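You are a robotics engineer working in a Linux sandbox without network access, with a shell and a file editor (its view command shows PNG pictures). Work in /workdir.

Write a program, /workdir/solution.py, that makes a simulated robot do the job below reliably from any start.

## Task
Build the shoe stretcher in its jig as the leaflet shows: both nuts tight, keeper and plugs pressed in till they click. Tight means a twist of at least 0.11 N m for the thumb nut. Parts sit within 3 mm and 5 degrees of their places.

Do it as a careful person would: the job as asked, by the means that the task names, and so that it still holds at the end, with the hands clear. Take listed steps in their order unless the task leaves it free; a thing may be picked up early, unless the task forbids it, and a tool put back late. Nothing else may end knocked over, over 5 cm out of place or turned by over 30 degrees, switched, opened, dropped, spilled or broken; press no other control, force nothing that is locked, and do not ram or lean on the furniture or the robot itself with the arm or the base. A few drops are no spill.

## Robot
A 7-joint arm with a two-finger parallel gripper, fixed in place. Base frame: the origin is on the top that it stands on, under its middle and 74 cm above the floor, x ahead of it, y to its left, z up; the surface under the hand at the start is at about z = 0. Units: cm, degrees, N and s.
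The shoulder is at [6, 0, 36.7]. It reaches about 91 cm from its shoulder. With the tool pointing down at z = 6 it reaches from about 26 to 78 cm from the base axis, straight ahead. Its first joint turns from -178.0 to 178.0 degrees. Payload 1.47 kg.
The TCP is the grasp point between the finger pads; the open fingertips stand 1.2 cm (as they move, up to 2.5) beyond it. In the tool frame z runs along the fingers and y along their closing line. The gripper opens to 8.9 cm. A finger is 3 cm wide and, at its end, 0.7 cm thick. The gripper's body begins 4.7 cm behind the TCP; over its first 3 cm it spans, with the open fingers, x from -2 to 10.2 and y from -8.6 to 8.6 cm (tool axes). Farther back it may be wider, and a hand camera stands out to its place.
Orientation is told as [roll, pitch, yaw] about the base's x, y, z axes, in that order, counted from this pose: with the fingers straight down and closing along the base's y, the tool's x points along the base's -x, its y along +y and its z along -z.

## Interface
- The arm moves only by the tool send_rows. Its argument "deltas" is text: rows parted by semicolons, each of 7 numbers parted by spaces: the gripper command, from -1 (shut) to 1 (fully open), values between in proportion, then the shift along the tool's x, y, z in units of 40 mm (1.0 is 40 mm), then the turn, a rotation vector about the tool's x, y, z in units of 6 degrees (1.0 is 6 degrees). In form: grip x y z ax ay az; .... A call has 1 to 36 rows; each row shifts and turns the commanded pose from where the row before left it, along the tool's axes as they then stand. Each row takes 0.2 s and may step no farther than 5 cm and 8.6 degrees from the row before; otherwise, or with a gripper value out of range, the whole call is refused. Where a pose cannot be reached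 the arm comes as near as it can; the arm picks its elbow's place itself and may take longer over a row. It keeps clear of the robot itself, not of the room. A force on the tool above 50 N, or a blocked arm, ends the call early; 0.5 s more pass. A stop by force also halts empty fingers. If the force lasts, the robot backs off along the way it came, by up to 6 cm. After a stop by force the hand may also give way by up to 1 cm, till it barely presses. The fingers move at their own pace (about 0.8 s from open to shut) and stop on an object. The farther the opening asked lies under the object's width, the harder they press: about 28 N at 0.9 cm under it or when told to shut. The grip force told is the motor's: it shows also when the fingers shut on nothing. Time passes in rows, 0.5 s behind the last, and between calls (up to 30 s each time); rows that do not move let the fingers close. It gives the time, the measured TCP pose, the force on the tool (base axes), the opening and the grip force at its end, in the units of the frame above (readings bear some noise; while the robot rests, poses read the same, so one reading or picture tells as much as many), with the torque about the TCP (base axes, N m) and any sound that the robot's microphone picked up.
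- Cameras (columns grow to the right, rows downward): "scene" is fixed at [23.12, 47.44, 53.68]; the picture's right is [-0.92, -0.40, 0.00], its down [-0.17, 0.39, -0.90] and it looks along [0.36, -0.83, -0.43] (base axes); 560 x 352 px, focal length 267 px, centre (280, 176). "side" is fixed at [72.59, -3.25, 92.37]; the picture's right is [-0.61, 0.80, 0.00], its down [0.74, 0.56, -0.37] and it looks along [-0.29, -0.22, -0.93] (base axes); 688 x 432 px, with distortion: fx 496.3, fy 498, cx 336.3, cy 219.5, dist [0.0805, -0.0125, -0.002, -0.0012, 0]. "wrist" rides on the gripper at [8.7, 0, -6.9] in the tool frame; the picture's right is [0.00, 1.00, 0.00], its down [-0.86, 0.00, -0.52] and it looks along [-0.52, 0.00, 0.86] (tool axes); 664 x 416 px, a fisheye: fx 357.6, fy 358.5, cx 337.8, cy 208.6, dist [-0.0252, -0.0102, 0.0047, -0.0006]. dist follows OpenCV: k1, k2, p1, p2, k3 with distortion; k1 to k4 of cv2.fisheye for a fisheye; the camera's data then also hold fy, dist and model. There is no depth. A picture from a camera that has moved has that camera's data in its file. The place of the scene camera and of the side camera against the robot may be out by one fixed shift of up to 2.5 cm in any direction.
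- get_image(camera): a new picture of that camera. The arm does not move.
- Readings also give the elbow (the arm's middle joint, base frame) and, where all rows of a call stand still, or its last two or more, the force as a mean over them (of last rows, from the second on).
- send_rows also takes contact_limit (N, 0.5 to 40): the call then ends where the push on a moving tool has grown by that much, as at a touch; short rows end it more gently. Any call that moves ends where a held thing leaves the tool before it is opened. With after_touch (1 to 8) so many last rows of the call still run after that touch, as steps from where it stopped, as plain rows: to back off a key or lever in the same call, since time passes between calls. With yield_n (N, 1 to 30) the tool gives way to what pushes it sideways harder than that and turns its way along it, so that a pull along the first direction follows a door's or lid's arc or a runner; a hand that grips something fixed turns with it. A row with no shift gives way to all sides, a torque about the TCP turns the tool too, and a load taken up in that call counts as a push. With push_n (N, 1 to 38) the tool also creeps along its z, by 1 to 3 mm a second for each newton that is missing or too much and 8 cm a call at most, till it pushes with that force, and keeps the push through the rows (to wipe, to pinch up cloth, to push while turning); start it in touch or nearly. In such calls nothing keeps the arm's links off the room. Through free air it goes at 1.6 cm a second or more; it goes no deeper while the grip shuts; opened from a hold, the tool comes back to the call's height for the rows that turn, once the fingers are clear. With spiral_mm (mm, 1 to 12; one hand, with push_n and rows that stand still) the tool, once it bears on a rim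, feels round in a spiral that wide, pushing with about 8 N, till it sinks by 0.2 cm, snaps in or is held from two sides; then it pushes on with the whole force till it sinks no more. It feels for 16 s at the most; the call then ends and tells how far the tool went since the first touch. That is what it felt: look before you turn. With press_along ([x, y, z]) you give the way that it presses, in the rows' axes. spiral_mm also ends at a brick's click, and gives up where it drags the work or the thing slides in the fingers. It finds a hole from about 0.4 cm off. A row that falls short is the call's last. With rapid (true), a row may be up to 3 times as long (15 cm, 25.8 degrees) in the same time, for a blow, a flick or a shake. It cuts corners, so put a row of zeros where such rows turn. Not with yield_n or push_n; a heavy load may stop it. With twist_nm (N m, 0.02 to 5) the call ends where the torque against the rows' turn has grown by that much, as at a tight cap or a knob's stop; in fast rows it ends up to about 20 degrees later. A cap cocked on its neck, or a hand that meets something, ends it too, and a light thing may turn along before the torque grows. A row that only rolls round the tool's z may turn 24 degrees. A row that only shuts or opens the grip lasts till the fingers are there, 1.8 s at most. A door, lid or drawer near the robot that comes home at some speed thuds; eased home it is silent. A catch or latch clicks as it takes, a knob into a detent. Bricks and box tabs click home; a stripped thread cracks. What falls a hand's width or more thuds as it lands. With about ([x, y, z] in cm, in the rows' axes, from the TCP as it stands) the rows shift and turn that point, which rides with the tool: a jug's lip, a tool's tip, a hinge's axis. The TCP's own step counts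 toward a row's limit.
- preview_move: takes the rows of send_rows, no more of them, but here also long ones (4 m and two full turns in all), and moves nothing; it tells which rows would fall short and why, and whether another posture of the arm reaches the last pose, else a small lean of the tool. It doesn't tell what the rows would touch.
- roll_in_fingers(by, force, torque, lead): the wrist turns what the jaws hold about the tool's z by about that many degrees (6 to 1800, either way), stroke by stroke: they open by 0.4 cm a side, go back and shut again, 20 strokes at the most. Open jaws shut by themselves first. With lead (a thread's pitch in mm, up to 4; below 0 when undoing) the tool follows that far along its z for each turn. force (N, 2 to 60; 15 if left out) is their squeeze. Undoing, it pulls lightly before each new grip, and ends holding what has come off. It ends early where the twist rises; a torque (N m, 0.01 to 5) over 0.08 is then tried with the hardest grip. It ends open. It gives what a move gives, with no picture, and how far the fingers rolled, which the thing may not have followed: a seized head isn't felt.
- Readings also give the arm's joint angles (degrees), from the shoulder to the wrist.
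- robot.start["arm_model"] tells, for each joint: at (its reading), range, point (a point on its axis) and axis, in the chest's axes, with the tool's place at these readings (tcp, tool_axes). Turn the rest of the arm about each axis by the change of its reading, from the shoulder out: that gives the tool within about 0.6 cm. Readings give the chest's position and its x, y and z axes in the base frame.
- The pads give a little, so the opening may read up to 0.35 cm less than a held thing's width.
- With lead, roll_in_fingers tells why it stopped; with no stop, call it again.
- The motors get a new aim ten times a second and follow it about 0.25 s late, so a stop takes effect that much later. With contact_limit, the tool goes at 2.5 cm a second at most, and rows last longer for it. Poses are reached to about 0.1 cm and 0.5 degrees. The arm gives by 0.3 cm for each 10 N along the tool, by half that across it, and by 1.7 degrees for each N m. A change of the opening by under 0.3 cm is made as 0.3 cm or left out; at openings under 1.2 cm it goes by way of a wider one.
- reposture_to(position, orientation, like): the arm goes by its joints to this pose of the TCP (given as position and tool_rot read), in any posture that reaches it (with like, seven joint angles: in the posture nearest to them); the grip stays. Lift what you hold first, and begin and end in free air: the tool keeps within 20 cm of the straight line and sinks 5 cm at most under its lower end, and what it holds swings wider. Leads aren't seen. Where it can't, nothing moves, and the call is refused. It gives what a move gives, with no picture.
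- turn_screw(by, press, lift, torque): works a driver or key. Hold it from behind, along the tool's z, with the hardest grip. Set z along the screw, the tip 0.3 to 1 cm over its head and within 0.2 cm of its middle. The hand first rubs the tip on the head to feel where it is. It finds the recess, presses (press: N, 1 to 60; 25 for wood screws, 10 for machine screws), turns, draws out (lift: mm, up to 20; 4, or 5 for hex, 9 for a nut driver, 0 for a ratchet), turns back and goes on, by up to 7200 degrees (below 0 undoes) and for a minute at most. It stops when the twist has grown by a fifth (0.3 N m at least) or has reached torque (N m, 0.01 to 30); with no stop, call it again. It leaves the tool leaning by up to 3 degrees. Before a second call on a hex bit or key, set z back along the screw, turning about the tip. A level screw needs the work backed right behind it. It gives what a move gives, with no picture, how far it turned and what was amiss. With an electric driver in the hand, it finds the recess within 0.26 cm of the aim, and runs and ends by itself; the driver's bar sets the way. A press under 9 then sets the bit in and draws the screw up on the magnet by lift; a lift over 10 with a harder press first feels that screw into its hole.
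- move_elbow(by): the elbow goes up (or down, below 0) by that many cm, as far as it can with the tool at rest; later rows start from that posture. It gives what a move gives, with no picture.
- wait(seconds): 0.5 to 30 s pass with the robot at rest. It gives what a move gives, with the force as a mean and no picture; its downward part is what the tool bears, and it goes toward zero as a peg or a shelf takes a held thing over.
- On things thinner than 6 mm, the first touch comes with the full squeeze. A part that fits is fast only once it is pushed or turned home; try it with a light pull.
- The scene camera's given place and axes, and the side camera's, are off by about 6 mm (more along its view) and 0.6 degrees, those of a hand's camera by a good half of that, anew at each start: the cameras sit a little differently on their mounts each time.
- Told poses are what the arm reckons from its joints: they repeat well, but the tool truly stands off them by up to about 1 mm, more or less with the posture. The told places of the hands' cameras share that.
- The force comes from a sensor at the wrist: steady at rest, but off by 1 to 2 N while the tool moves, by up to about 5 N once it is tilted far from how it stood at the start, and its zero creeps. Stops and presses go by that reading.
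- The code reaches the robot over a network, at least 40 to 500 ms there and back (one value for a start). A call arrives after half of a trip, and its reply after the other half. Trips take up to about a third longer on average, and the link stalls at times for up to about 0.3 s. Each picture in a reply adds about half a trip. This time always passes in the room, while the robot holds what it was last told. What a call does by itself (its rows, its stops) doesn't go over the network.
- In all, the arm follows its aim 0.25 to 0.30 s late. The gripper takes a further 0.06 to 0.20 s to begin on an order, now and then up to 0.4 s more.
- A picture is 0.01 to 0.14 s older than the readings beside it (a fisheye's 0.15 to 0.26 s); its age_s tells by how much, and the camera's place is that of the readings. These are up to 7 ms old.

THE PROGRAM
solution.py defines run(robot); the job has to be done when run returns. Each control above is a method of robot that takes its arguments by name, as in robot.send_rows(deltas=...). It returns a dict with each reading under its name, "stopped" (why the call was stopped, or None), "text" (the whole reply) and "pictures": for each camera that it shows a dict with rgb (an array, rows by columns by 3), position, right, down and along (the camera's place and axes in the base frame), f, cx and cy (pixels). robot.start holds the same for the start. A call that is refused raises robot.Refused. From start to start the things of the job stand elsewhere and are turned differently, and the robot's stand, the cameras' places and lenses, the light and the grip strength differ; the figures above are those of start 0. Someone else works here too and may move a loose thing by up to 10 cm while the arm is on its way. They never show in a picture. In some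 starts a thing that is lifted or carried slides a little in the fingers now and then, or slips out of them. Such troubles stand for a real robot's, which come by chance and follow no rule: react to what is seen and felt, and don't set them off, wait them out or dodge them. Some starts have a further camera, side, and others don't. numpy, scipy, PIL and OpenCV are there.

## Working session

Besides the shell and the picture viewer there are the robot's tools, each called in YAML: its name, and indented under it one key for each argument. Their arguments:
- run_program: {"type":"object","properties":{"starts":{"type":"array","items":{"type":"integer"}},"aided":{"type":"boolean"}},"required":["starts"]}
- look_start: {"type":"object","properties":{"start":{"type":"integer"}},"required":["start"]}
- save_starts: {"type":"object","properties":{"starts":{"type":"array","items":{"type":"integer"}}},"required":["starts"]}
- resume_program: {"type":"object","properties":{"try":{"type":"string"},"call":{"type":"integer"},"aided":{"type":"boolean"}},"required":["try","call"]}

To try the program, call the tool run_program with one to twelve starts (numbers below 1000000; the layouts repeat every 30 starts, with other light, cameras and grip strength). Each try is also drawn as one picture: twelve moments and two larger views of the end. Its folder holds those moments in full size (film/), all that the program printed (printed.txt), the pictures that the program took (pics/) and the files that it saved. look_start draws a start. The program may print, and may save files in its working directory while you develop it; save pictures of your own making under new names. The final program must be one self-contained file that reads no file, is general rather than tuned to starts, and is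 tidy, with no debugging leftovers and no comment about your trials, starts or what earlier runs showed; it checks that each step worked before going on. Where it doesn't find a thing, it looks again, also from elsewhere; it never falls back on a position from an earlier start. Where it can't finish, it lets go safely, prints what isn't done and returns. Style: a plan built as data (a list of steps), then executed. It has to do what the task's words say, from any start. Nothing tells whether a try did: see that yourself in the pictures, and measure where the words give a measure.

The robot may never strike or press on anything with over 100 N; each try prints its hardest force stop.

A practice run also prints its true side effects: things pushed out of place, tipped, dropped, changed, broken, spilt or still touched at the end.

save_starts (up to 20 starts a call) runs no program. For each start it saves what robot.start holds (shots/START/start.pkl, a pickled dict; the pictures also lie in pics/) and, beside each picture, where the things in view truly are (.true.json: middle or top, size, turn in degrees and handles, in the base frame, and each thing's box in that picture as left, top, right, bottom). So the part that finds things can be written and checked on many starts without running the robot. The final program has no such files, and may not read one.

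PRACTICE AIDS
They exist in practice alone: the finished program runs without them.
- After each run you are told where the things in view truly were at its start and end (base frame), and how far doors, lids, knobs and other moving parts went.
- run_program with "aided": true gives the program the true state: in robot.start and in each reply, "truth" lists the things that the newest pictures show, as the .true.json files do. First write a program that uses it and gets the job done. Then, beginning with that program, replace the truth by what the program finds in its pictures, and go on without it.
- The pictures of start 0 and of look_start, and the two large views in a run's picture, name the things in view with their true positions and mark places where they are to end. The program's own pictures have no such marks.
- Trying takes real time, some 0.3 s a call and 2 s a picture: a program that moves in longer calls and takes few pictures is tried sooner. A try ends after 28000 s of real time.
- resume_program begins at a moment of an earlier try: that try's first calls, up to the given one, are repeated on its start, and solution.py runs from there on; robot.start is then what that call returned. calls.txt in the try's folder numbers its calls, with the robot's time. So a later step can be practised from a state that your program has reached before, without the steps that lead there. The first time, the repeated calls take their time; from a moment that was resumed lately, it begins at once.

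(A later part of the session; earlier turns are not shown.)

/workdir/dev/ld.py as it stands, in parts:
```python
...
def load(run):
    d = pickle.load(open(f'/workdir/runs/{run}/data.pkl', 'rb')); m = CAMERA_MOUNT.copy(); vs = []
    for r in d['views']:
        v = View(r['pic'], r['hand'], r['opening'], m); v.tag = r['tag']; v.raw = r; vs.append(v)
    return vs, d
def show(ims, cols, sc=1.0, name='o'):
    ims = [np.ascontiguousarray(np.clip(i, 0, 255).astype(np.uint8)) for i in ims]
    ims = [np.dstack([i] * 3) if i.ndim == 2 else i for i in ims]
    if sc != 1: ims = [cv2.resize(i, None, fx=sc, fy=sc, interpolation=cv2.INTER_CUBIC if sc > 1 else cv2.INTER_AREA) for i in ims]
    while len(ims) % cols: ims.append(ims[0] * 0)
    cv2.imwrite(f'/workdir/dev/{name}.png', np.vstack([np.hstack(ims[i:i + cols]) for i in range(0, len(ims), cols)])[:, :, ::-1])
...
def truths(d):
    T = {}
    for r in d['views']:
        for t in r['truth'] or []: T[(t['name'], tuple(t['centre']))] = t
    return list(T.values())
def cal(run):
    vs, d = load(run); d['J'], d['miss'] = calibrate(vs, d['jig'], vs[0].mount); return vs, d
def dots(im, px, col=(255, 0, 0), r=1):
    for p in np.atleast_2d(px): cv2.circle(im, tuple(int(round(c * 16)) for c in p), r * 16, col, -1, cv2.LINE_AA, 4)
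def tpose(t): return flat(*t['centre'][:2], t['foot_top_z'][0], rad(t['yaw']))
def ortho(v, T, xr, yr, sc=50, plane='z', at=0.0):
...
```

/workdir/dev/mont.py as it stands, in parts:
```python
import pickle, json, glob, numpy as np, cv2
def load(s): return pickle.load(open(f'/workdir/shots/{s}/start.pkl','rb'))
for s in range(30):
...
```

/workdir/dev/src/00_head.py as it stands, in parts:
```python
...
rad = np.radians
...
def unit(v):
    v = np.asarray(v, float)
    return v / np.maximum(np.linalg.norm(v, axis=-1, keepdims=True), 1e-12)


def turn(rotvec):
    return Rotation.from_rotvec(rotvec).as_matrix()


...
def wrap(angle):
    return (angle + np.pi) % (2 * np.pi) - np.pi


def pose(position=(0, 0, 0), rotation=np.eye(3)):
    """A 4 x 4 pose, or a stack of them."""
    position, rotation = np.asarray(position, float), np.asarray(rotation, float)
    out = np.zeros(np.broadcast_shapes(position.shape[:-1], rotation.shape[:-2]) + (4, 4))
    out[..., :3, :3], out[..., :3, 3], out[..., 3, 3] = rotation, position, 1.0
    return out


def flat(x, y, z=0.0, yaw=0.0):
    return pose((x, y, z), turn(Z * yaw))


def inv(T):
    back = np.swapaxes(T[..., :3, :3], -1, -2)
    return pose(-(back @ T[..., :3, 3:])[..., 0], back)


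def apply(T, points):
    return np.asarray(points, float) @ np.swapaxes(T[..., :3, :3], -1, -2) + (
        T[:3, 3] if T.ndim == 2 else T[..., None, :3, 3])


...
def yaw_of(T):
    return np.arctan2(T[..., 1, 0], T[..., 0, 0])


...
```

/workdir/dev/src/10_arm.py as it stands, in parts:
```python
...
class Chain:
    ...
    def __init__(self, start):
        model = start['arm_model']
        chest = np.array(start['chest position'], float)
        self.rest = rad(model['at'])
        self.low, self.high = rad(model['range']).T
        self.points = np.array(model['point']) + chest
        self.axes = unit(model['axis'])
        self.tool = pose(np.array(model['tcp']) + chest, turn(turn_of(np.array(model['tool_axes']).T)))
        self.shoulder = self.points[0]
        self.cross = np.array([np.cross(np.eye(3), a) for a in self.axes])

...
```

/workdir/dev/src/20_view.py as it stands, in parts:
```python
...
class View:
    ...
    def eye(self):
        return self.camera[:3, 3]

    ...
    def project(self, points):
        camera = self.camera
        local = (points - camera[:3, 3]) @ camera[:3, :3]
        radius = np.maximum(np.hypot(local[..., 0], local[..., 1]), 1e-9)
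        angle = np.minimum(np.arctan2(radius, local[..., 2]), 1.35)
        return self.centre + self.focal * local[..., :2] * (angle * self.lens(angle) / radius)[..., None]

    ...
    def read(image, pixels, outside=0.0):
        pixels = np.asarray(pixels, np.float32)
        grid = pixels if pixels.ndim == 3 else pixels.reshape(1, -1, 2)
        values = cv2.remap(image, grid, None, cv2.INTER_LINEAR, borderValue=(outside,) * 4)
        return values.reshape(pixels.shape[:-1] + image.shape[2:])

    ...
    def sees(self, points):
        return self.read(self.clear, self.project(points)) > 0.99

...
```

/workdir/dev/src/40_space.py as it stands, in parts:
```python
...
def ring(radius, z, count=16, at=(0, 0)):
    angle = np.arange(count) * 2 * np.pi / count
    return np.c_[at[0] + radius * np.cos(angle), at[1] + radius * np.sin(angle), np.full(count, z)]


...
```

run_program:
  starts: [8,9,10,11,14,15,16,19]
  aided: true

```text
start 8: the program ran to its end; ended at 192 s after 62 calls; force stops 0; side effects: none; picture: runs/009_start8/film.png
truly, at the start (base frame, cm): toe half middle [29.7, 1.8, 2.2], turned 1.0 degrees; toe half middle [32.1, 18.7, 2.2], turned -63.0 degrees; heel block middle [7.6, -49.1, 2.3], turned 164.0 degrees; spreader spindle middle [11.1, -26.6, 2.0], turned -4.0 degrees; toe link middle [35.0, -34.0, 1.9], turned -90.0 degrees; brass keeper middle [37.1, -28.8, 1.7], turned 119.0 degrees; thumb nut middle [30.1, -50.8, 0.5], turned 15.0 degrees; bunion plug middle [27.1, -26.9, 1.0], turned 88.0 degrees; bunion plug middle [42.7, -19.2, 0.8], turned -166.0 degrees; thumb nut middle [18.2, -40.4, 0.5], turned -49.0 degrees; bunion plug middle [32.9, -1.0, 1.0], turned 69.0 degrees; bunion plug middle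 [26.9, -32.9, 0.9], turned 87.0 degrees; leaflet middle [54.1, -16.1, 13.3], turned -93.0 degrees; parts board middle [34.8, -25.2, 1.3], turned -90.0 degrees
truly, at the end (base frame, cm): toe half middle [29.7, 1.8, 2.2], turned 1.0 degrees; toe half middle [32.1, 18.7, 2.2], turned -63.0 degrees; heel block middle [7.6, -49.1, 2.3], turned 164.0 degrees; spreader spindle middle [11.1, -26.6, 2.0], turned -4.0 degrees; toe link middle [35.0, -34.0, 1.9], turned -90.0 degrees; brass keeper middle [37.1, -28.8, 1.7], turned 119.0 degrees; thumb nut middle [30.1, -50.8, 0.5], turned 15.0 degrees; bunion plug middle [27.1, -26.9, 1.0], turned 88.0 degrees; bunion plug middle [42.7, -19.2, 0.8], turned -166.0 degrees; thumb nut middle [18.2, -40.4, 0.5], turned -49.0 degrees; bunion plug middle [32.9, -1.0, 1.0], turned 69.0 degrees; bunion plug middle [26.9, -32.9, 0.9], turned 87.0 degrees; parts board middle [34.8, -25.2, 1.3], turned -90.0 degrees; brass spacer middle [31.5, -56.0, 0.7], turned -90.0 degrees; sanding sleeve middle [22.5, -57.8, 2.5], turned -90.0 degrees; knurled nut middle [30.5, -63.0, 0.7], turned -90.0 degrees

start 9: the program ran to its end; ended at 123 s after 43 calls; force stops 0; side effects: none; picture: runs/009_start9/film.png
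truly, at the start (base frame, cm): toe half middle [1.3, 29.5, 2.2], turned 80.0 degrees; toe half middle [-9.7, 30.2, 2.2], turned 91.0 degrees; heel block middle [57.2, 17.1, 2.3], turned -81.0 degrees; spreader spindle middle [28.6, 21.9, 2.6], turned 117.0 degrees; toe link middle [39.0, 40.0, 1.9], turned 0.0 degrees; brass keeper middle [50.2, 50.8, 0.9], turned -147.0 degrees; thumb nut middle [33.7, 43.1, 1.3], turned -163.0 degrees; bunion plug middle [44.7, 34.3, 1.8], turned -11.0 degrees; bunion plug middle [8.7, 31.9, 1.0], turned 162.0 degrees; thumb nut middle [24.7, 36.3, 1.3], turned -66.0 degrees; bunion plug middle [54.3, 32.3, 1.0], turned -151.0 degrees; bunion plug middle [50.1, 46.1, 1.8], turned -95.0 degrees; leaflet middle [24.9, 59.5, 13.3], turned -2.0 degrees; parts board middle [30.3, 39.7, 1.3], turned 0.0 degrees
truly, at the end (base frame, cm): toe half middle [1.3, 29.5, 2.2], turned 80.0 degrees; toe half middle [-9.7, 30.2, 2.2], turned 91.0 degrees; heel block middle [57.2, 17.1, 2.3], turned -81.0 degrees; spreader spindle middle [28.6, 21.9, 2.6], turned 117.0 degrees; toe link middle [39.0, 40.0, 1.9], turned 0.0 degrees; brass keeper middle [50.2, 50.8, 0.9], turned -147.0 degrees; thumb nut middle [33.7, 43.1, 1.3], turned -163.0 degrees; bunion plug middle [44.7, 34.3, 1.8], turned -11.0 degrees; bunion plug middle [8.7, 31.9, 1.0], turned 162.0 degrees; thumb nut middle [24.7, 36.3, 1.3], turned -66.0 degrees; bunion plug middle [54.3, 32.3, 1.0], turned -151.0 degrees; bunion plug middle [50.1, 46.1, 1.8], turned -95.0 degrees; sanding sleeve middle [62.8, 27.5, 2.5], turned 0.0 degrees; brass spacer middle [61.0, 36.5, 0.7], turned 0.0 degrees; knurled nut middle [68.0, 35.5, 0.7], turned 0.0 degrees; rubber drum middle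 [71.5, 25.5, 2.5], turned 0.0 degrees

start 10: the program ran to its end; ended at 97 s after 32 calls; force stops 0; side effects: none; picture: runs/009_start10/film.png
truly, at the start (base frame, cm): toe half middle [30.4, 2.3, 2.2], turned -3.0 degrees; toe half middle [24.5, 10.7, 2.2], turned 4.0 degrees; heel block middle [16.6, -38.4, 2.3], turned -43.0 degrees; spreader spindle middle [22.1, -24.0, 2.7], turned 154.0 degrees; toe link middle [40.0, -34.0, 1.9], turned -90.0 degrees; brass keeper middle [40.8, -51.8, 0.9], turned -2.0 degrees; thumb nut middle [26.0, -45.6, 0.5], turned 142.0 degrees; bunion plug middle [32.6, 18.4, 1.0], turned 122.0 degrees; bunion plug middle [44.4, 0.4, 1.0], turned -11.0 degrees; thumb nut middle [24.5, -41.6, 0.5], turned -138.0 degrees; bunion plug middle [39.1, 15.3, 1.0], turned 41.0 degrees; bunion plug middle [46.7, 4.7, 1.0], turned 14.0 degrees; sanding sleeve middle [27.5, -57.8, 2.5], turned -90.0 degrees; rubber drum middle [25.5, -66.5, 2.5], turned -90.0 degrees
truly, at the end (base frame, cm): toe half middle [30.4, 2.3, 2.2], turned -3.0 degrees; toe half middle [24.5, 10.7, 2.2], turned 4.0 degrees; heel block middle [16.6, -38.4, 2.3], turned -43.0 degrees; spreader spindle middle [22.1, -24.0, 2.7], turned 154.0 degrees; toe link middle [40.0, -34.0, 1.9], turned -90.0 degrees; brass keeper middle [40.8, -51.8, 0.9], turned -2.0 degrees; thumb nut middle [26.0, -45.6, 0.5], turned 142.0 degrees; bunion plug middle [32.6, 18.4, 1.0], turned 122.0 degrees; bunion plug middle [44.4, 0.4, 1.0], turned -11.0 degrees; thumb nut middle [24.5, -41.6, 0.5], turned -138.0 degrees; bunion plug middle [39.1, 15.3, 1.0], turned 41.0 degrees; bunion plug middle [46.7, 4.7, 1.0], turned 14.0 degrees; parts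 board middle [39.8, -25.2, 1.3], turned -90.0 degrees; sanding sleeve middle [27.5, -57.8, 2.5], turned -90.0 degrees; brass spacer middle [36.5, -56.0, 0.7], turned -90.0 degrees; rubber drum middle [25.5, -66.5, 2.5], turned -90.0 degrees

start 11: the program ran to its end; ended at 95 s after 38 calls; force stops 0; side effects: none; picture: runs/009_start11/film.png
truly, at the start (base frame, cm): toe half middle [24.6, 8.1, 2.2], turned 51.0 degrees; toe half middle [18.8, 17.2, 2.2], turned 38.0 degrees; heel block middle [48.5, -33.6, 2.3], turned -138.0 degrees; spreader spindle middle [41.6, -4.1, 3.0], turned -45.0 degrees; toe link middle [55.9, -13.4, 1.9], turned -45.0 degrees; brass keeper middle [54.9, -4.8, 1.3], turned -46.0 degrees; thumb nut middle [38.3, -7.8, 0.5], turned -131.0 degrees; bunion plug middle [36.3, 9.1, 1.8], turned -170.0 degrees; bunion plug middle [69.9, -11.8, 1.0], turned 44.0 degrees; thumb nut middle [51.5, -26.0, 0.5], turned 133.0 degrees; bunion plug middle [47.1, 1.7, 2.1], turned -45.0 degrees; bunion plug middle [38.4, -19.6, 2.2], turned 170.0 degrees; parts board middle [49.5, -7.4, 1.3], turned -45.0 degrees; leaflet middle [58.2, 11.6, 13.3], turned -45.0 degrees; brass spacer middle [68.9, -31.5, 0.7], turned -45.0 degrees; sanding sleeve middle [63.9, -39.1, 2.5], turned -45.0 degrees
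truly, at the end (base frame, cm): toe half middle [24.6, 8.1, 2.2], turned 51.0 degrees; toe half middle [18.8, 17.2, 2.2], turned 38.0 degrees; heel block middle [48.5, -33.6, 2.3], turned -138.0 degrees; spreader spindle middle [41.6, -4.1, 3.0], turned -45.0 degrees; toe link middle [55.9, -13.4, 1.9], turned -45.0 degrees; brass keeper middle [54.9, -4.8, 1.3], turned -46.0 degrees; thumb nut middle [38.3, -7.8, 0.5], turned -131.0 degrees; bunion plug middle [36.3, 9.1, 1.8], turned -170.0 degrees; bunion plug middle [69.9, -11.8, 1.0], turned 44.0 degrees; thumb nut middle [51.5, -26.0, 0.5], turned 133.0 degrees; bunion plug middle [47.1, 1.7, 2.1], turned -45.0 degrees; bunion plug middle [38.4, -19.6, 2.2], turned 170.0 degrees; knurled nut middle [77.4, -30.8, 0.7], turned -45.0 degrees; brass spacer middle [68.9, -31.5, 0.7], turned -45.0 degrees; knurled nut middle [73.2, -37.1, 0.7], turned -45.0 degrees; sanding sleeve middle [63.9, -39.1, 2.5], turned -45.0 degrees

start 14: the program ran to its end; ended at 128 s after 46 calls; force stops 0; side effects: none; picture: runs/009_start14/film.png
truly, at the start (base frame, cm): toe half middle [22.4, 65.2, 2.2], turned 0.0 degrees; toe half middle [23.2, 71.3, 2.2], turned 5.0 degrees; heel block middle [16.9, 18.2, 2.3], turned 20.0 degrees; spreader spindle middle [26.2, 46.0, 2.7], turned -10.0 degrees; toe link middle [40.0, 31.0, 1.9], turned -90.0 degrees; brass keeper middle [27.0, 21.1, 0.9], turned -73.0 degrees; thumb nut middle [23.4, 25.8, 0.5], turned 120.0 degrees; bunion plug middle [45.1, 69.3, 1.0], turned -47.0 degrees; bunion plug middle [44.5, 53.1, 2.1], turned -90.0 degrees; thumb nut middle [42.3, 38.9, 1.3], turned 176.0 degrees; bunion plug middle [46.0, 16.8, 1.0], turned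 -3.0 degrees; bunion plug middle [38.0, 59.4, 1.8], turned -47.0 degrees; brass spacer middle [29.4, 17.1, 0.7], turned -64.0 degrees; parts board middle [39.7, 39.7, 1.3], turned -90.0 degrees
truly, at the end (base frame, cm): toe half middle [22.4, 65.2, 2.2], turned 0.0 degrees; toe half middle [23.2, 71.3, 2.2], turned 5.0 degrees; heel block middle [16.9, 18.2, 2.3], turned 20.0 degrees; spreader spindle middle [26.2, 46.0, 2.7], turned -10.0 degrees; toe link middle [40.0, 31.0, 1.9], turned -90.0 degrees; brass keeper middle [27.0, 21.1, 0.9], turned -73.0 degrees; thumb nut middle [23.4, 25.8, 0.5], turned 120.0 degrees; bunion plug middle [45.1, 69.3, 1.0], turned -47.0 degrees; bunion plug middle [44.5, 53.1, 2.1], turned -90.0 degrees; thumb nut middle [42.3, 38.9, 1.3], turned 176.0 degrees; bunion plug middle [46.0, 16.8, 1.0], turned -3.0 degrees; bunion plug middle [38.0, 59.4, 1.8], turned -47.0 degrees; parts board middle [39.7, 39.7, 1.3], turned -90.0 degrees; leaflet middle [58.4, 45.4, 13.3], turned -92.0 degrees; brass spacer middle [29.4, 17.1, 0.7], turned -64.0 degrees

start 15: the program ran to its end; ended at 123 s after 40 calls; force stops 0; side effects: none; picture: runs/009_start15/film.png
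truly, at the start (base frame, cm): toe half middle [6.3, 27.4, 2.2], turned 88.0 degrees; toe half middle [-1.4, 37.1, 2.2], turned 96.0 degrees; heel block middle [53.0, 17.4, 2.3], turned -95.0 degrees; spreader spindle middle [27.3, 36.5, 3.0], turned 0.0 degrees; toe link middle [44.0, 40.0, 1.9], turned 0.0 degrees; brass keeper middle [50.9, 42.3, 1.7], turned -49.0 degrees; thumb nut middle [45.6, 33.7, 1.3], turned 155.0 degrees; bunion plug middle [22.3, 31.9, 1.1], turned 167.0 degrees; bunion plug middle [36.1, 25.7, 2.2], turned 8.0 degrees; thumb nut middle [61.4, 42.6, 0.5], turned -93.0 degrees; bunion plug middle [13.7, 38.4, 1.8], turned 33.0 degrees; bunion plug middle [60.5, 30.7, 1.0], turned -167.0 degrees; leaflet middle [24.4, 58.9, 13.3], turned 3.0 degrees; parts board middle [35.3, 39.7, 1.3], turned 0.0 degrees
truly, at the end (base frame, cm): toe half middle [6.3, 27.4, 2.2], turned 88.0 degrees; toe half middle [-1.4, 37.1, 2.2], turned 96.0 degrees; heel block middle [53.0, 17.4, 2.3], turned -95.0 degrees; spreader spindle middle [27.3, 36.5, 3.0], turned 0.0 degrees; toe link middle [44.0, 40.0, 1.9], turned 0.0 degrees; brass keeper middle [50.9, 42.3, 1.7], turned -49.0 degrees; thumb nut middle [45.6, 33.7, 1.3], turned 155.0 degrees; bunion plug middle [22.3, 31.9, 1.1], turned 167.0 degrees; bunion plug middle [36.1, 25.7, 2.2], turned 8.0 degrees; thumb nut middle [61.4, 42.6, 0.5], turned -93.0 degrees; bunion plug middle [13.7, 38.4, 1.8], turned 33.0 degrees; bunion plug middle [60.5, 30.7, 1.0], turned -167.0 degrees; sanding sleeve middle [67.8, 27.5, 2.5], turned 0.0 degrees; brass spacer middle [66.0, 36.5, 0.7], turned 0.0 degrees; knurled nut middle [73.0, 35.5, 0.7], turned 0.0 degrees; knurled nut middle [71.5, 43.0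, 0.7], turned 0.0 degrees

start 16: the program ran to its end; ended at 183 s after 57 calls; force stops 0; side effects: none; picture: runs/009_start16/film.png
truly, at the start (base frame, cm): toe half middle [29.3, 68.5, 2.2], turned -5.0 degrees; toe half middle [35.9, 77.9, 2.2], turned 16.0 degrees; heel block middle [5.9, 23.4, 2.3], turned -90.0 degrees; spreader spindle middle [36.3, 48.5, 3.0], turned -91.0 degrees; toe link middle [39.4, 31.7, 1.9], turned -91.0 degrees; brass keeper middle [38.0, 13.4, 0.9], turned -158.0 degrees; thumb nut middle [44.1, 14.3, 0.5], turned -148.0 degrees; bunion plug middle [42.9, 60.5, 1.8], turned 114.0 degrees; bunion plug middle [47.1, 72.2, 1.0], turned -13.0 degrees; thumb nut middle [44.2, 40.4, 1.3], turned 129.0 degrees; bunion plug middle [28.3, 34.3, 2.2], turned 178.0 degrees; bunion plug middle [43.5, 69.4, 1.0], turned -114.0 degrees; brass spacer middle [36.4, 11.1, 0.7], turned -106.0 degrees; knurled nut middle [43.0, 3.5, 0.7], turned -90.0 degrees; sanding sleeve middle [27.5, 7.2, 2.5], turned -90.0 degrees; knurled nut middle [35.5, 2.0, 0.7], turned -90.0 degrees
truly, at the end (base frame, cm): toe half middle [29.3, 68.5, 2.2], turned -5.0 degrees; toe half middle [35.9, 77.9, 2.2], turned 16.0 degrees; heel block middle [5.9, 23.4, 2.3], turned -90.0 degrees; spreader spindle middle [36.3, 48.5, 3.0], turned -91.0 degrees; toe link middle [39.4, 31.7, 1.9], turned -91.0 degrees; brass keeper middle [38.0, 13.4, 0.9], turned -158.0 degrees; thumb nut middle [44.1, 14.3, 0.5], turned -148.0 degrees; bunion plug middle [42.9, 60.5, 1.8], turned 114.0 degrees; bunion plug middle [47.1, 72.2, 1.0], turned -13.0 degrees; thumb nut middle [44.2, 40.4, 1.3], turned 129.0 degrees; bunion plug middle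 [28.3, 34.3, 2.2], turned 178.0 degrees; bunion plug middle [43.5, 69.4, 1.0], turned -114.0 degrees; leaflet middle [58.8, 46.6, 13.3], turned -93.0 degrees; parts board middle [39.4, 40.5, 1.3], turned -91.0 degrees; brass spacer middle [36.4, 11.1, 0.7], turned -106.0 degrees

start 19: the program ran to its end; ended at 130 s after 47 calls; force stops 0; side effects: none; picture: runs/009_start19/film.png
truly, at the start (base frame, cm): toe half middle [14.3, 29.6, 2.2], turned 96.0 degrees; toe half middle [5.6, 34.8, 2.2], turned 98.0 degrees; heel block middle [69.4, 48.1, 2.3], turned -137.0 degrees; spreader spindle middle [32.3, 36.5, 3.0], turned 0.0 degrees; toe link middle [49.0, 40.0, 1.9], turned 0.0 degrees; brass keeper middle [65.5, 32.8, 0.9], turned -129.0 degrees; thumb nut middle [47.9, 32.3, 0.9], turned 153.0 degrees; bunion plug middle [44.9, 43.6, 1.8], turned 110.0 degrees; bunion plug middle [53.2, 42.6, 1.8], turned 19.0 degrees; thumb nut middle [48.8, 10.9, 0.5], turned 151.0 degrees; bunion plug middle [57.1, 31.2, 1.0], turned -33.0 degrees; bunion plug middle [16.3, 44.1, 1.0], turned -162.0 degrees; leaflet middle [31.7, 57.9, 13.3], turned 0.0 degrees; parts board middle [40.3, 39.7, 1.3], turned 0.0 degrees
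truly, at the end (base frame, cm): toe half middle [14.3, 29.6, 2.2], turned 96.0 degrees; toe half middle [5.6, 34.8, 2.2], turned 98.0 degrees; heel block middle [69.4, 48.1, 2.3], turned -137.0 degrees; spreader spindle middle [32.3, 36.5, 3.0], turned 0.0 degrees; toe link middle [49.0, 40.0, 1.9], turned 0.0 degrees; brass keeper middle [65.5, 32.8, 0.9], turned -129.0 degrees; thumb nut middle [47.9, 32.3, 0.9], turned 153.0 degrees; bunion plug middle [44.9, 43.6, 1.8], turned 110.0 degrees; bunion plug middle [53.2, 42.6, 1.8], turned 19.0 degrees; thumb nut middle [48.8, 10.9, 0.5], turned 151.0 degrees; bunion plug middle [57.1, 31.2, 1.0], turned -33.0 degrees; bunion plug middle [16.3, 44.1, 1.0], turned -162.0 degrees; brass spacer middle [71.0, 36.5, 0.7], turned 0.0 degrees; sanding sleeve middle [72.8, 27.5, 2.5], turned 0.0 degrees; knurled nut middle [78.0, 35.5, 0.7], turned 0.0 degrees; parts board middle [40.3, 39.7, 1.3], turned 0.0 degrees
```

```bash
cd /workdir && grep -h -c . runs/009_*/log.txt | tr '\n' ' '; grep -H "free way\|Trace\|stopped\|not come" runs/009_*/log.txt; grep -h straighten runs/009_*/log.txt | head -12; grep -c none runs/009_*/log.txt | tr '\n' ' '; cd dev; cat > c2.py <<'EOF'
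exec(open('ld.py').read())
import json
for s in range(30):
    T=[]
    for f in glob.glob(f'/workdir/shots/{s}/pics/*.true.json'):
        j=json.load(open(f)); j=j if isinstance(j,list) else j.get('things',j)
        T+=j
    U={(t['name'],tuple(t['centre'])):t for t in T}.values()
    L=[t for t in U if t['name']=='toe link']
    if not L: print(s,'nolink'); continue
    F=inv(flat(*L[0]['centre'][:2],0,rad(L[0]['yaw'])))
    o=[(t['name'],apply(F,t['centre'])[:2].round(1).tolist(),t['tilt']) for t in U if t['name'] not in ('toe half','heel block','spreader spindle','toe link','brass keeper','thumb nut','bunion plug','leaflet','parts board','shine caddy') and apply(F,t['centre'])[0]<21.5]
    print(s,o) if o else 0
EOF
python c2.py
```

```text
18 21 26 20 31 26 32 22 runs/009_start8/log.txt:survey no free way for the hand [20.04  7.58 31.98] [  18.  -60.    1.  160.    7.   90. -147.] [ 23.99040206 -21.26337561  32.6499035 ] [ -74.  -36.    0.  152.   31.   75. -115.]
   straighten [-23. -13.   0. 128. -34.  65.  96.] [0.011 0.005] 1.9000000000000021
   straighten [-71.  12.  -0. 148. -48.  20. 109.] [0.136 0.003] 2.0999999999999943
   straighten [-69. -15.  -0. 158.   6.  39.  61.] [0.045 0.008] 2.3999999999999915
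   straighten [ -0.   1.   5. 110. -30.  81. 117.] [0.141 0.005] 2.8
   straighten [ -37.  -15.   -2.  135.   29.   75. -124.] [0.186 0.004] 2.400000000000002
   straighten [ 42. -13.   2. 158.  -9.  46. -24.] [0.173 0.004] 1.6000000000000014
   straighten [  2.   6.  -2. 140. -16.  46. 147.] [0.136 0.003] 2.5
   straighten [ 75.   3.   0. 119. -37.  56.  96.] [0.049 0.003] 1.8999999999999986
   straighten [ 74.  21.  -0. 127. -32.  30. 101.] [0.081 0.011] 1.7999999999999972
   straighten [  55.   75.    2.   34.   11.   80. -127.] [0.071 0.003] 1.5999999999999943
   straighten [ 61.  52.  -1.  79.   3.  46. 149.] [0.065 0.005] 1.8000000000000114
   straighten [ 55.   6.   0. 146.   6.  26. 125.] [0.041 0.003] 2.5
runs/009_start10/log.txt:1 runs/009_start11/log.txt:1 runs/009_start14/log.txt:2 runs/009_start15/log.txt:0 runs/009_start16/log.txt:1 runs/009_start19/log.txt:0 runs/009_start8/log.txt:2 runs/009_start9/log.txt:2 4 [('sanding sleeve', [21.4, -12.9], 0), ('brass spacer', [20.0, -3.9], 0)]
5 [('brass spacer', [17.0, -1.4], 0), ('sanding sleeve', [19.0, -10.4], 0)]
6 [('brass spacer', [21.5, -2.3], 0)]
14 [('brass spacer', [13.9, -10.6], 0)]
16 [('brass spacer', [20.6, -2.6], 0)]
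```

```bash
cd /workdir/dev && cat >> ld.py <<'EOF'
RUNS = sorted(r.split('/')[-2] for r in glob.glob('/workdir/runs/00[789]_*/data.pkl') if '008_start8' not in r)
EOF
cat > c3.py <<'EOF'
exec(open('ld.py').read())
rng=np.random.default_rng(0); S={}
def add(k,v,pts,g):
    ok=v.sees(pts)
    if ok.any(): S.setdefault(k,[]).append(v.read(cv2.GaussianBlur(v.rgb,(0,0),.6),v.project(pts[ok]))*g)
def ball(c,r,n): d=unit(rng.normal(size=(n,3)))*r*rng.random((n,1))**.33; return np.array(c)+d
for r in RUNS:
    vs,d=cal(r); J=d['J']; T=truths(d)
    gp=apply(J,[(x,y,1.6) for x in np.arange(-9,-3,.7) for y in np.arange(-5,5)])
    G=np.median(np.concatenate([v.read(v.rgb,v.project(gp))[v.sees(gp)] for v in vs if v.tag=='survey']),0); g=np.array([82,125,102])/G; print(r,G,d['miss'].round(2),J[:2,3],np.degrees(yaw_of(J)).round(2))
    for v in vs:
        if v.tag.startswith('low'): continue
        near=lambda p: np.linalg.norm(v.eye-p)<(55 if v.tag=='survey' else 28)
        if near(J[:3,3]): add('green',v,gp[rng.integers(0,len(gp),10)],g); add('pocket',v,apply(J,[(rng.uniform(0,11),2.2*s,1.2) for s in (1,-1)*3]),g)
        for t in T:
            P=tpose(t); c=np.array(t['centre']); n=t['name']
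            if not near(c): continue
            if n=='toe half':
                add('toe',v,apply(P,np.c_[rng.uniform(.8,5,12),rng.uniform(-1.2,1,12),np.full(12,2.6)]),g); add('table',v,apply(P,np.c_[rng.uniform(9,12,12),rng.uniform(-5,5,12),np.zeros(12)]),g)
            if n=='heel block': add('toe',v,apply(P,np.c_[rng.uniform(-1,.3,12),rng.uniform(.9,2,12)*rng.choice([-1,1],12),np.full(12,4.5)]),g)
            if n=='bunion plug' and t['tilt']==0: add('plug',v,ball(c+Z*.45,.6,8),g)
            if n=='thumb nut' and t['tilt']==0: add('brass',v,apply(P,np.r_[ring(.62,1,6),ring(.6,.3,6)]),g)
            if n=='brass keeper' and t['tilt']==0: add('brass',v,apply(P,np.c_[rng.uniform(-.6,.6,12),rng.uniform(-2,2,12),np.full(12,1.5)]),g)
            if n=='toe link': add('steel',v,apply(P,np.c_[rng.uniform(-.6,.6,12),rng.uniform(-1.5,1.5,12),np.full(12,.4)]),g); add('board',v,apply(P,np.c_[rng.uniform(1.3,6,20),rng.uniform(-5,5,20),np.full(20,-.9)]),g)
            if n=='spreader spindle' and t['tilt']==0: add('red',v,apply(P,ball((-9.5,0,1.5),.9,12)),g); add('steel',v,apply(P,ball((9.8,0,2.05),.5,6)),g)
S={k:np.concatenate(v) for k,v in S.items()}; pickle.dump(S,open('colours.pkl','wb'))
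cols=dict(green=(0,160,0),pocket=(0,200,200),table=(140,70,20),board=(255,140,140),toe=(255,0,255),plug=(0,0,0),brass=(220,190,0),steel=(90,90,255),red=(255,0,0))
ims=[np.full((620,620,3),255,np.uint8) for _ in range(3)]
for k,col in cols.items():
    c=np.log(S[k][rng.permutation(len(S[k]))[:1500]]+4); a=c[:,0]-c[:,1]; b=c[:,1]-c[:,2]; L=c[:,1]
    for im,(x,y) in zip(ims,[((a+.6)*300,600-(b+.4)*250),((b+.4)*250,600-(L-2.5)*180),((a+.6)*300,600-(L-2.5)*180)]): dots(im,np.c_[x,y],col,1)
for im,(xs,ys) in zip(ims,[((.6,300),(.4,250)),((.4,250),(-2.5,180)),((.6,300),(-2.5,180))]):
    for t in np.arange(-.5,6,.5):
        x=int((t+xs[0])*xs[1]); y=int(600-(t+ys[0])*ys[1]); cv2.line(im,(x,0),(x,620),(200,)*3); cv2.line(im,(0,y),(620,y),(200,)*3); cv2.putText(im,str(t),(x,615),0,.4,(0,0,0)); cv2.putText(im,str(t),(0,y),0,.4,(0,0,0))
show(ims,3)
EOF
python c3.py
```

```text
007_start28 [ 80.329 120.016  92.298] 0.41 [42.828  8.051] -135.19
007_start3 [ 80.571 122.844  88.375] 0.33 [ 45.98  -24.516] 179.92
008_start12 [ 70.355 131.234 114.781] 0.3 [ 24.494 -19.015] -89.96
008_start20 [ 81.997 128.906 100.9  ] 0.38 [24.488 36.028] -89.98
008_start6 [ 82.51  125.796 101.249] 0.34 [49.852 22.278] -134.94
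009_start10 [ 78.266 121.698  90.813] 0.27 [ 24.486 -18.993] -90.03
009_start11 [ 78.854 124.812  93.988] 0.4 [ 34.397 -13.789] -45.15
009_start14 [ 73.716 119.641  95.148] 0.39 [24.497 45.947] -90.11
009_start15 [ 84.14  126.952  91.025] 0.32 [29.019 24.506] -0.08
009_start16 [ 68.    112.788  88.832] 0.34 [24.508 45.95 ] -89.99
009_start19 [ 87.895 136.137 102.703] 0.24 [34.017 24.504] -0.05
009_start8 [58.516 91.706 69.703] 0.33 [ 19.504 -18.965] -89.88
009_start9 [ 79.002 124.17   92.859] 0.62 [24.039 24.51 ] -0.04
```

View /workdir/dev/o.png

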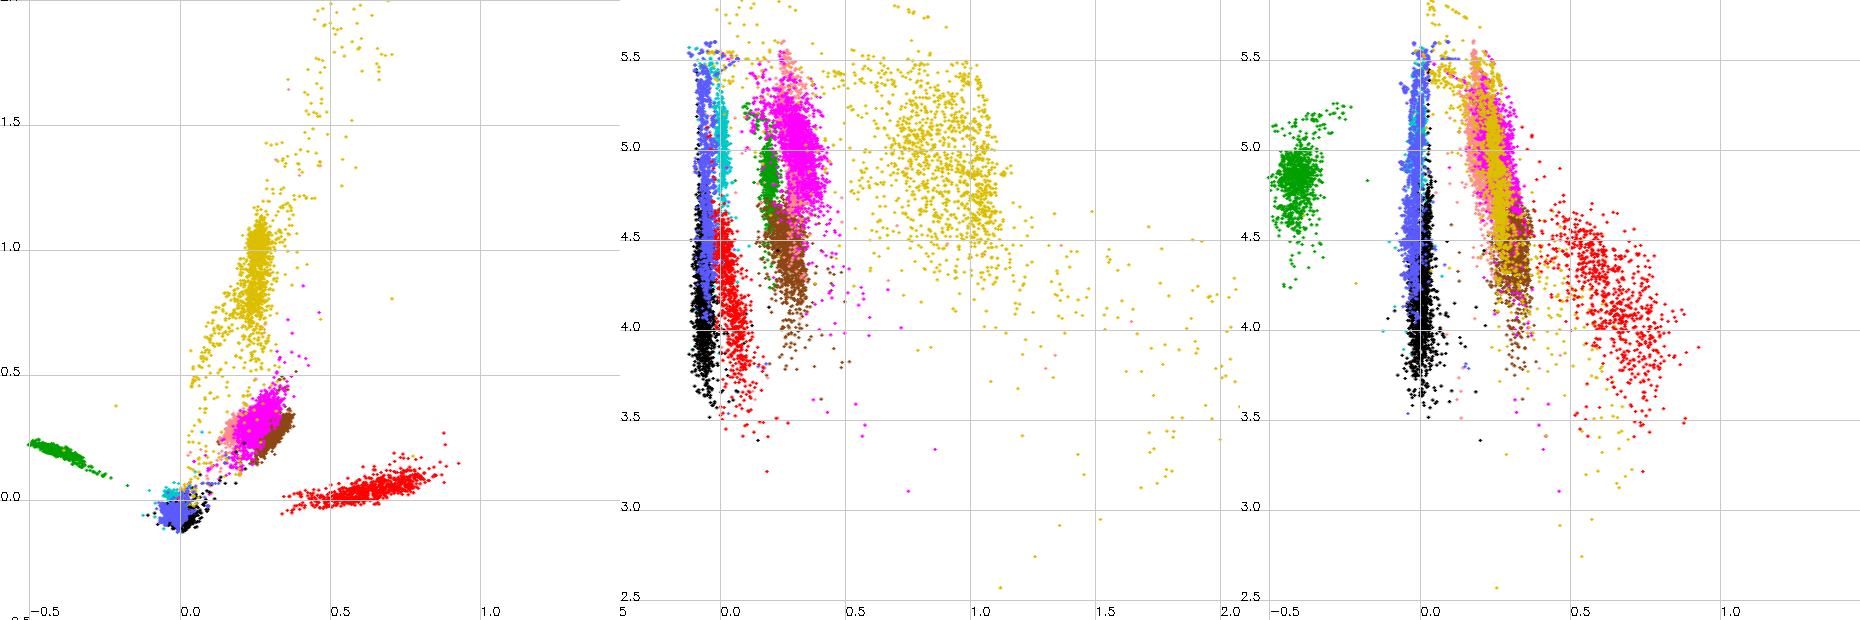

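```bash
cd /workdir/dev && cat > m6.py <<'EOF'
exec(open('ld.py').read())
ims=[]
for r in ['007_start3','007_start28']:
    vs,d=cal(r); T=truths(d); B=[t for t in T if t['name']=='parts board'][0]; P=tpose(B); v=[v for v in vs if v.tag=='survey'][1]
    print(B,apply(inv(P),v.eye),[ (apply(inv(P),t['centre']),t['yaw']-B['yaw']) for t in T if t['name']=='toe link'])
    ims.append(ortho(v,P,(-23,23),(-7.5,7.5),40,'z',2.0 if r[-1]=='3' else 2.5))
vs,d=cal('009_start11'); T=truths(d); L=[t for t in T if t['name']=='leaflet'][0]; P=tpose(L); v=[v for v in vs if v.tag=='survey'][1]
F=P@pose((0,-9.65,0),turn(X*rad(63))); ims.append(ortho(v,F,(-23,23),(-2,13),40)); print(apply(inv(P),v.eye))
show(ims,1)
for r in RUNS:
    vs,d=load(r); T=truths(d); J=inv(d['jig'])
    print(r,[(t['name'][:5],apply(J,t['centre'])[:2].round().tolist(),round(np.degrees(wrap(rad(t['yaw'])-yaw_of(d['jig']))))) for t in T if t['name'] not in ('toe half','heel block','spreader spindle','toe link','brass keeper','thumb nut','bunion plug','knurled nut','brass spacer','shine caddy')])
EOF
python m6.py
```

```text
{'name': 'parts board', 'centre': [39.4, -40.6, 1.3], 'size': [43.5, 13.5, 2.5], 'yaw': -180.0, 'tilt': 0, 'foot_top_z': [0.0, 2.5]} [-6.337 -7.632 42.648] [(array([8.8, 0.3, 1.9]), 0.0)]
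{'name': 'parts board', 'centre': [49.1, -7.1, 1.3], 'size': [43.5, 13.5, 2.5], 'yaw': -135.0, 'tilt': 0, 'foot_top_z': [0.0, 2.5]} [-6.087 -7.303 42.377] [(array([8.697, 0.212, 1.9  ]), 0.0)]
[  1.135 -27.317  42.881]
007_start28 [('parts', [6.0, 15.0], 0), ('leafl', [2.0, 34.0], 1), ('sandi', [39.0, 3.0], 0)]
007_start3 [('leafl', [1.0, 34.0], 0), ('parts', [7.0, 16.0], 0), ('sandi', [39.0, 3.0], 0), ('steel', [52.0, 15.0], 0), ('leafl', [66.0, 34.0], 0), ('steel', [61.0, 15.0], 0), ('rubbe', [48.0, 1.0], 0)]
008_start12 [('leafl', [-1.0, 35.0], 0), ('parts', [9.0, 15.0], -1), ('sandi', [38.0, 3.0], 0), ('rubbe', [47.0, 1.0], 0)]
008_start20 [('leafl', [-6.0, 35.0], -1), ('parts', [8.0, 15.0], 0), ('sandi', [39.0, 3.0], 0)]
008_start6 [('leafl', [-2.0, 33.0], -1), ('parts', [7.0, 14.0], 0), ('leafl', [66.0, 34.0], 0), ('steel', [52.0, 15.0], 0), ('steel', [61.0, 15.0], 0), ('sandi', [39.0, 3.0], 0), ('rubbe', [47.0, 1.0], 0)]
009_start10 [('sandi', [38.0, 3.0], 0), ('leafl', [-1.0, 35.0], 0), ('parts', [6.0, 15.0], 0), ('rubbe', [47.0, 1.0], 0)]
009_start11 [('leafl', [-1.0, 35.0], 0), ('parts', [6.0, 16.0], 0), ('sandi', [39.0, 3.0], 0), ('rubbe', [48.0, 1.0], 0)]
009_start14 [('parts', [6.0, 16.0], 0), ('leafl', [1.0, 34.0], -2), ('sandi', [39.0, 4.0], 0), ('rubbe', [48.0, 2.0], 0)]
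009_start15 [('leafl', [-4.0, 34.0], 3), ('parts', [7.0, 15.0], 0), ('sandi', [39.0, 3.0], 0), ('rubbe', [48.0, 1.0], 0)]
009_start16 [('steel', [52.0, 15.0], 0), ('leafl', [65.0, 34.0], 0), ('steel', [70.0, 15.0], 0), ('steel', [61.0, 15.0], 0), ('flang', [65.0, 15.0], 0), ('parts', [5.0, 14.0], -1), ('leafl', [-1.0, 33.0], -3), ('sandi', [38.0, 2.0], 0), ('rubbe', [47.0, 0.0], 0)]
009_start19 [('leafl', [-2.0, 33.0], 0), ('parts', [7.0, 15.0], 0), ('sandi', [39.0, 3.0], 0), ('steel', [53.0, 15.0], 0)]
009_start8 [('leafl', [-3.0, 35.0], -3), ('parts', [6.0, 15.0], 0), ('sandi', [38.0, 3.0], 0), ('rubbe', [47.0, 1.0], 0)]
009_start9 [('leafl', [1.0, 36.0], -2), ('parts', [6.0, 16.0], 0), ('sandi', [39.0, 4.0], 0), ('rubbe', [48.0, 2.0], 0)]
```

View /workdir/dev/o.png

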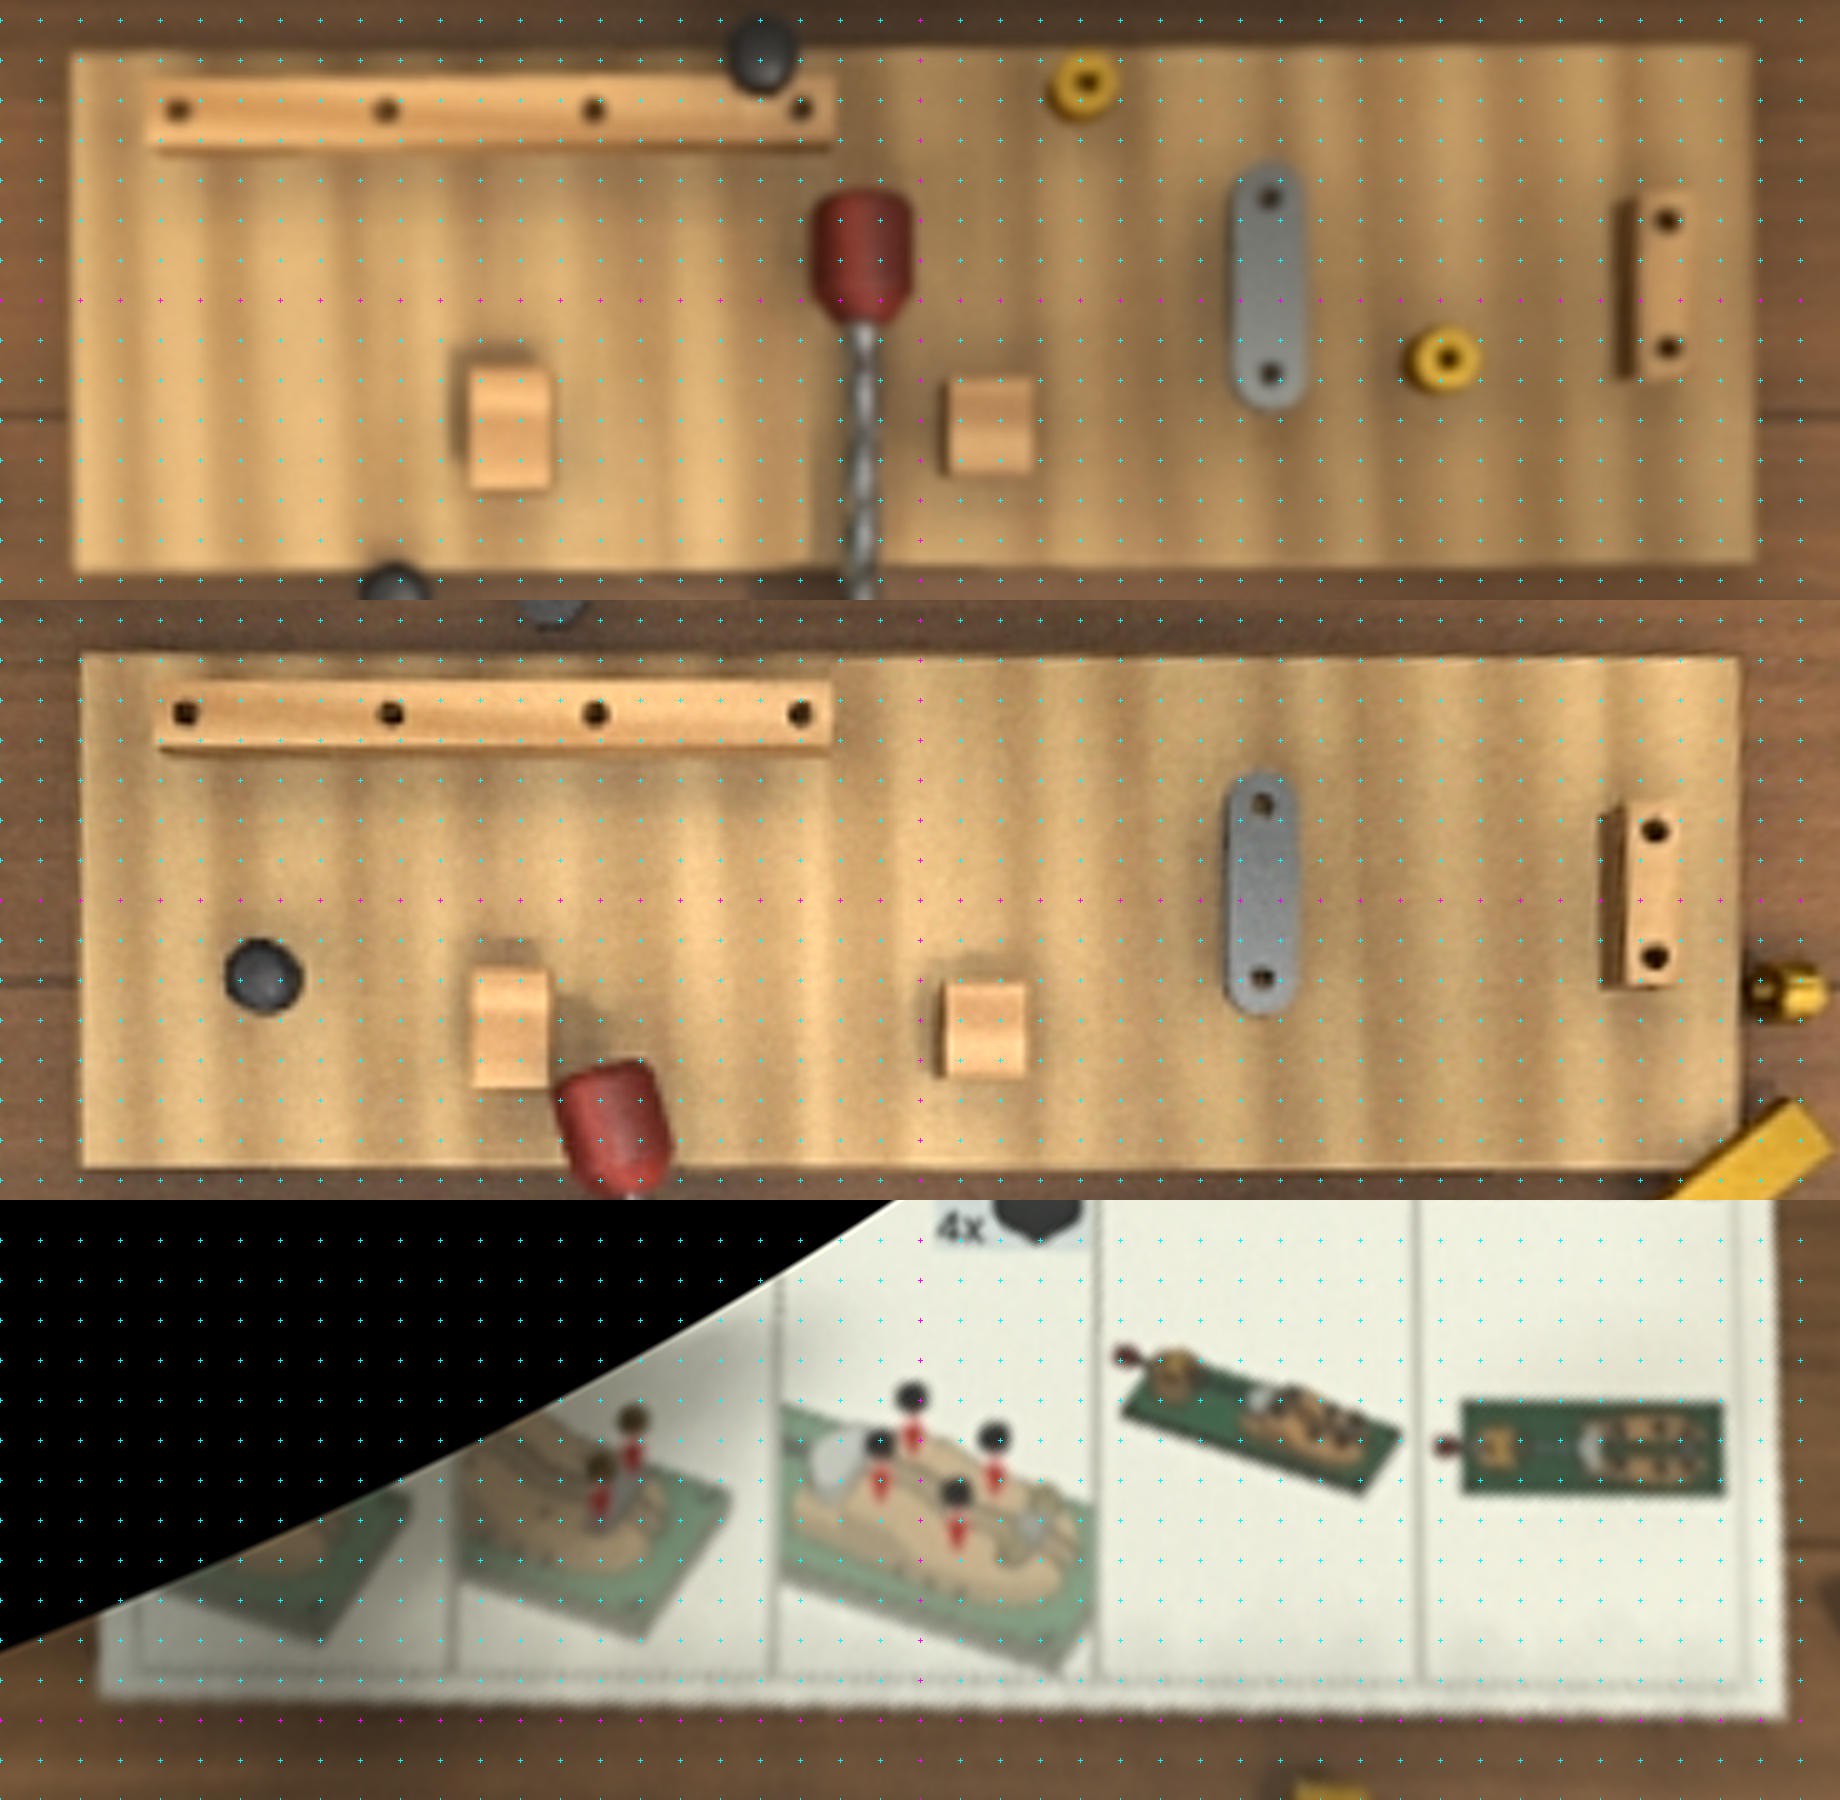

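```bash
cd /workdir/dev && cat > m7.py <<'EOF'
exec(open('ld.py').read())
print([pickle.load(open(f'/workdir/shots/{s}/start.pkl','rb'))['chest position'] for s in range(0,30,3)])
ims=[]
for r in RUNS:
    vs,d=cal(r); g=np.stack(np.meshgrid(np.arange(-15,15,2.),np.arange(-25,26,2.),[10.]),-1).reshape(-1,3)
    v=max(vs,key=lambda v:v.sees(g).sum()*(v.eye[2]>20)*(v.eye[2]/np.linalg.norm(v.eye[:2]-(5,0)))**.5); print(r,v.eye,v.sees(g).mean().round(2))
    im=cv2.remap(v.rgb,np.float32(v.project(np.stack(np.meshgrid(np.arange(-25,25,.125),np.arange(32,-32,-.125),[10.]),-1)[:,:,0])),None,1); im=np.ascontiguousarray(np.clip(im*1.3,0,255).astype(np.uint8))
    for x in range(-20,25,5):
        for y in range(-30,32,5): dots(im,[(x+25)*8,(32-y)*8],(0,255,255) if x and y else (255,0,255))
    cv2.putText(im,r,(0,15),0,.5,(255,255,0)); ims.append(im)
show(ims,5)
EOF
python m7.py
```

```text
[[-0.0, -0.02, 36.7], [0.0, 0.02, 36.7], [0.01, 0.0, 36.7], [0.01, -0.01, 36.71], [-0.02, -0.0, 36.7], [-0.01, -0.01, 36.69], [0.0, -0.01, 36.69], [0.01, -0.01, 36.7], [-0.01, -0.01, 36.69], [-0.01, 0.0, 36.7]]
007_start28 [42.808 25.901 47.504] 0.48
007_start3 [ 21.332 -32.604  42.703] 0.71
008_start12 [16.728  9.802 45.106] 0.35
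008_start20 [32.285 11.177 47.7  ] 0.65
008_start6 [37.727 -1.23  42.572] 0.55
009_start10 [17.195 10.148 44.545] 0.34
009_start11 [20.028  2.251 42.248] 0.63
009_start14 [35.948 18.239 21.266] 0.64
009_start15 [15.772 12.19  41.593] 0.54
009_start16 [48.277 15.163 48.616] 0.54
009_start19 [15.654 20.078 40.452] 0.51
009_start8 [13.467  9.145 39.498] 0.41
009_start9 [11.067 11.094 41.182] 0.51
```

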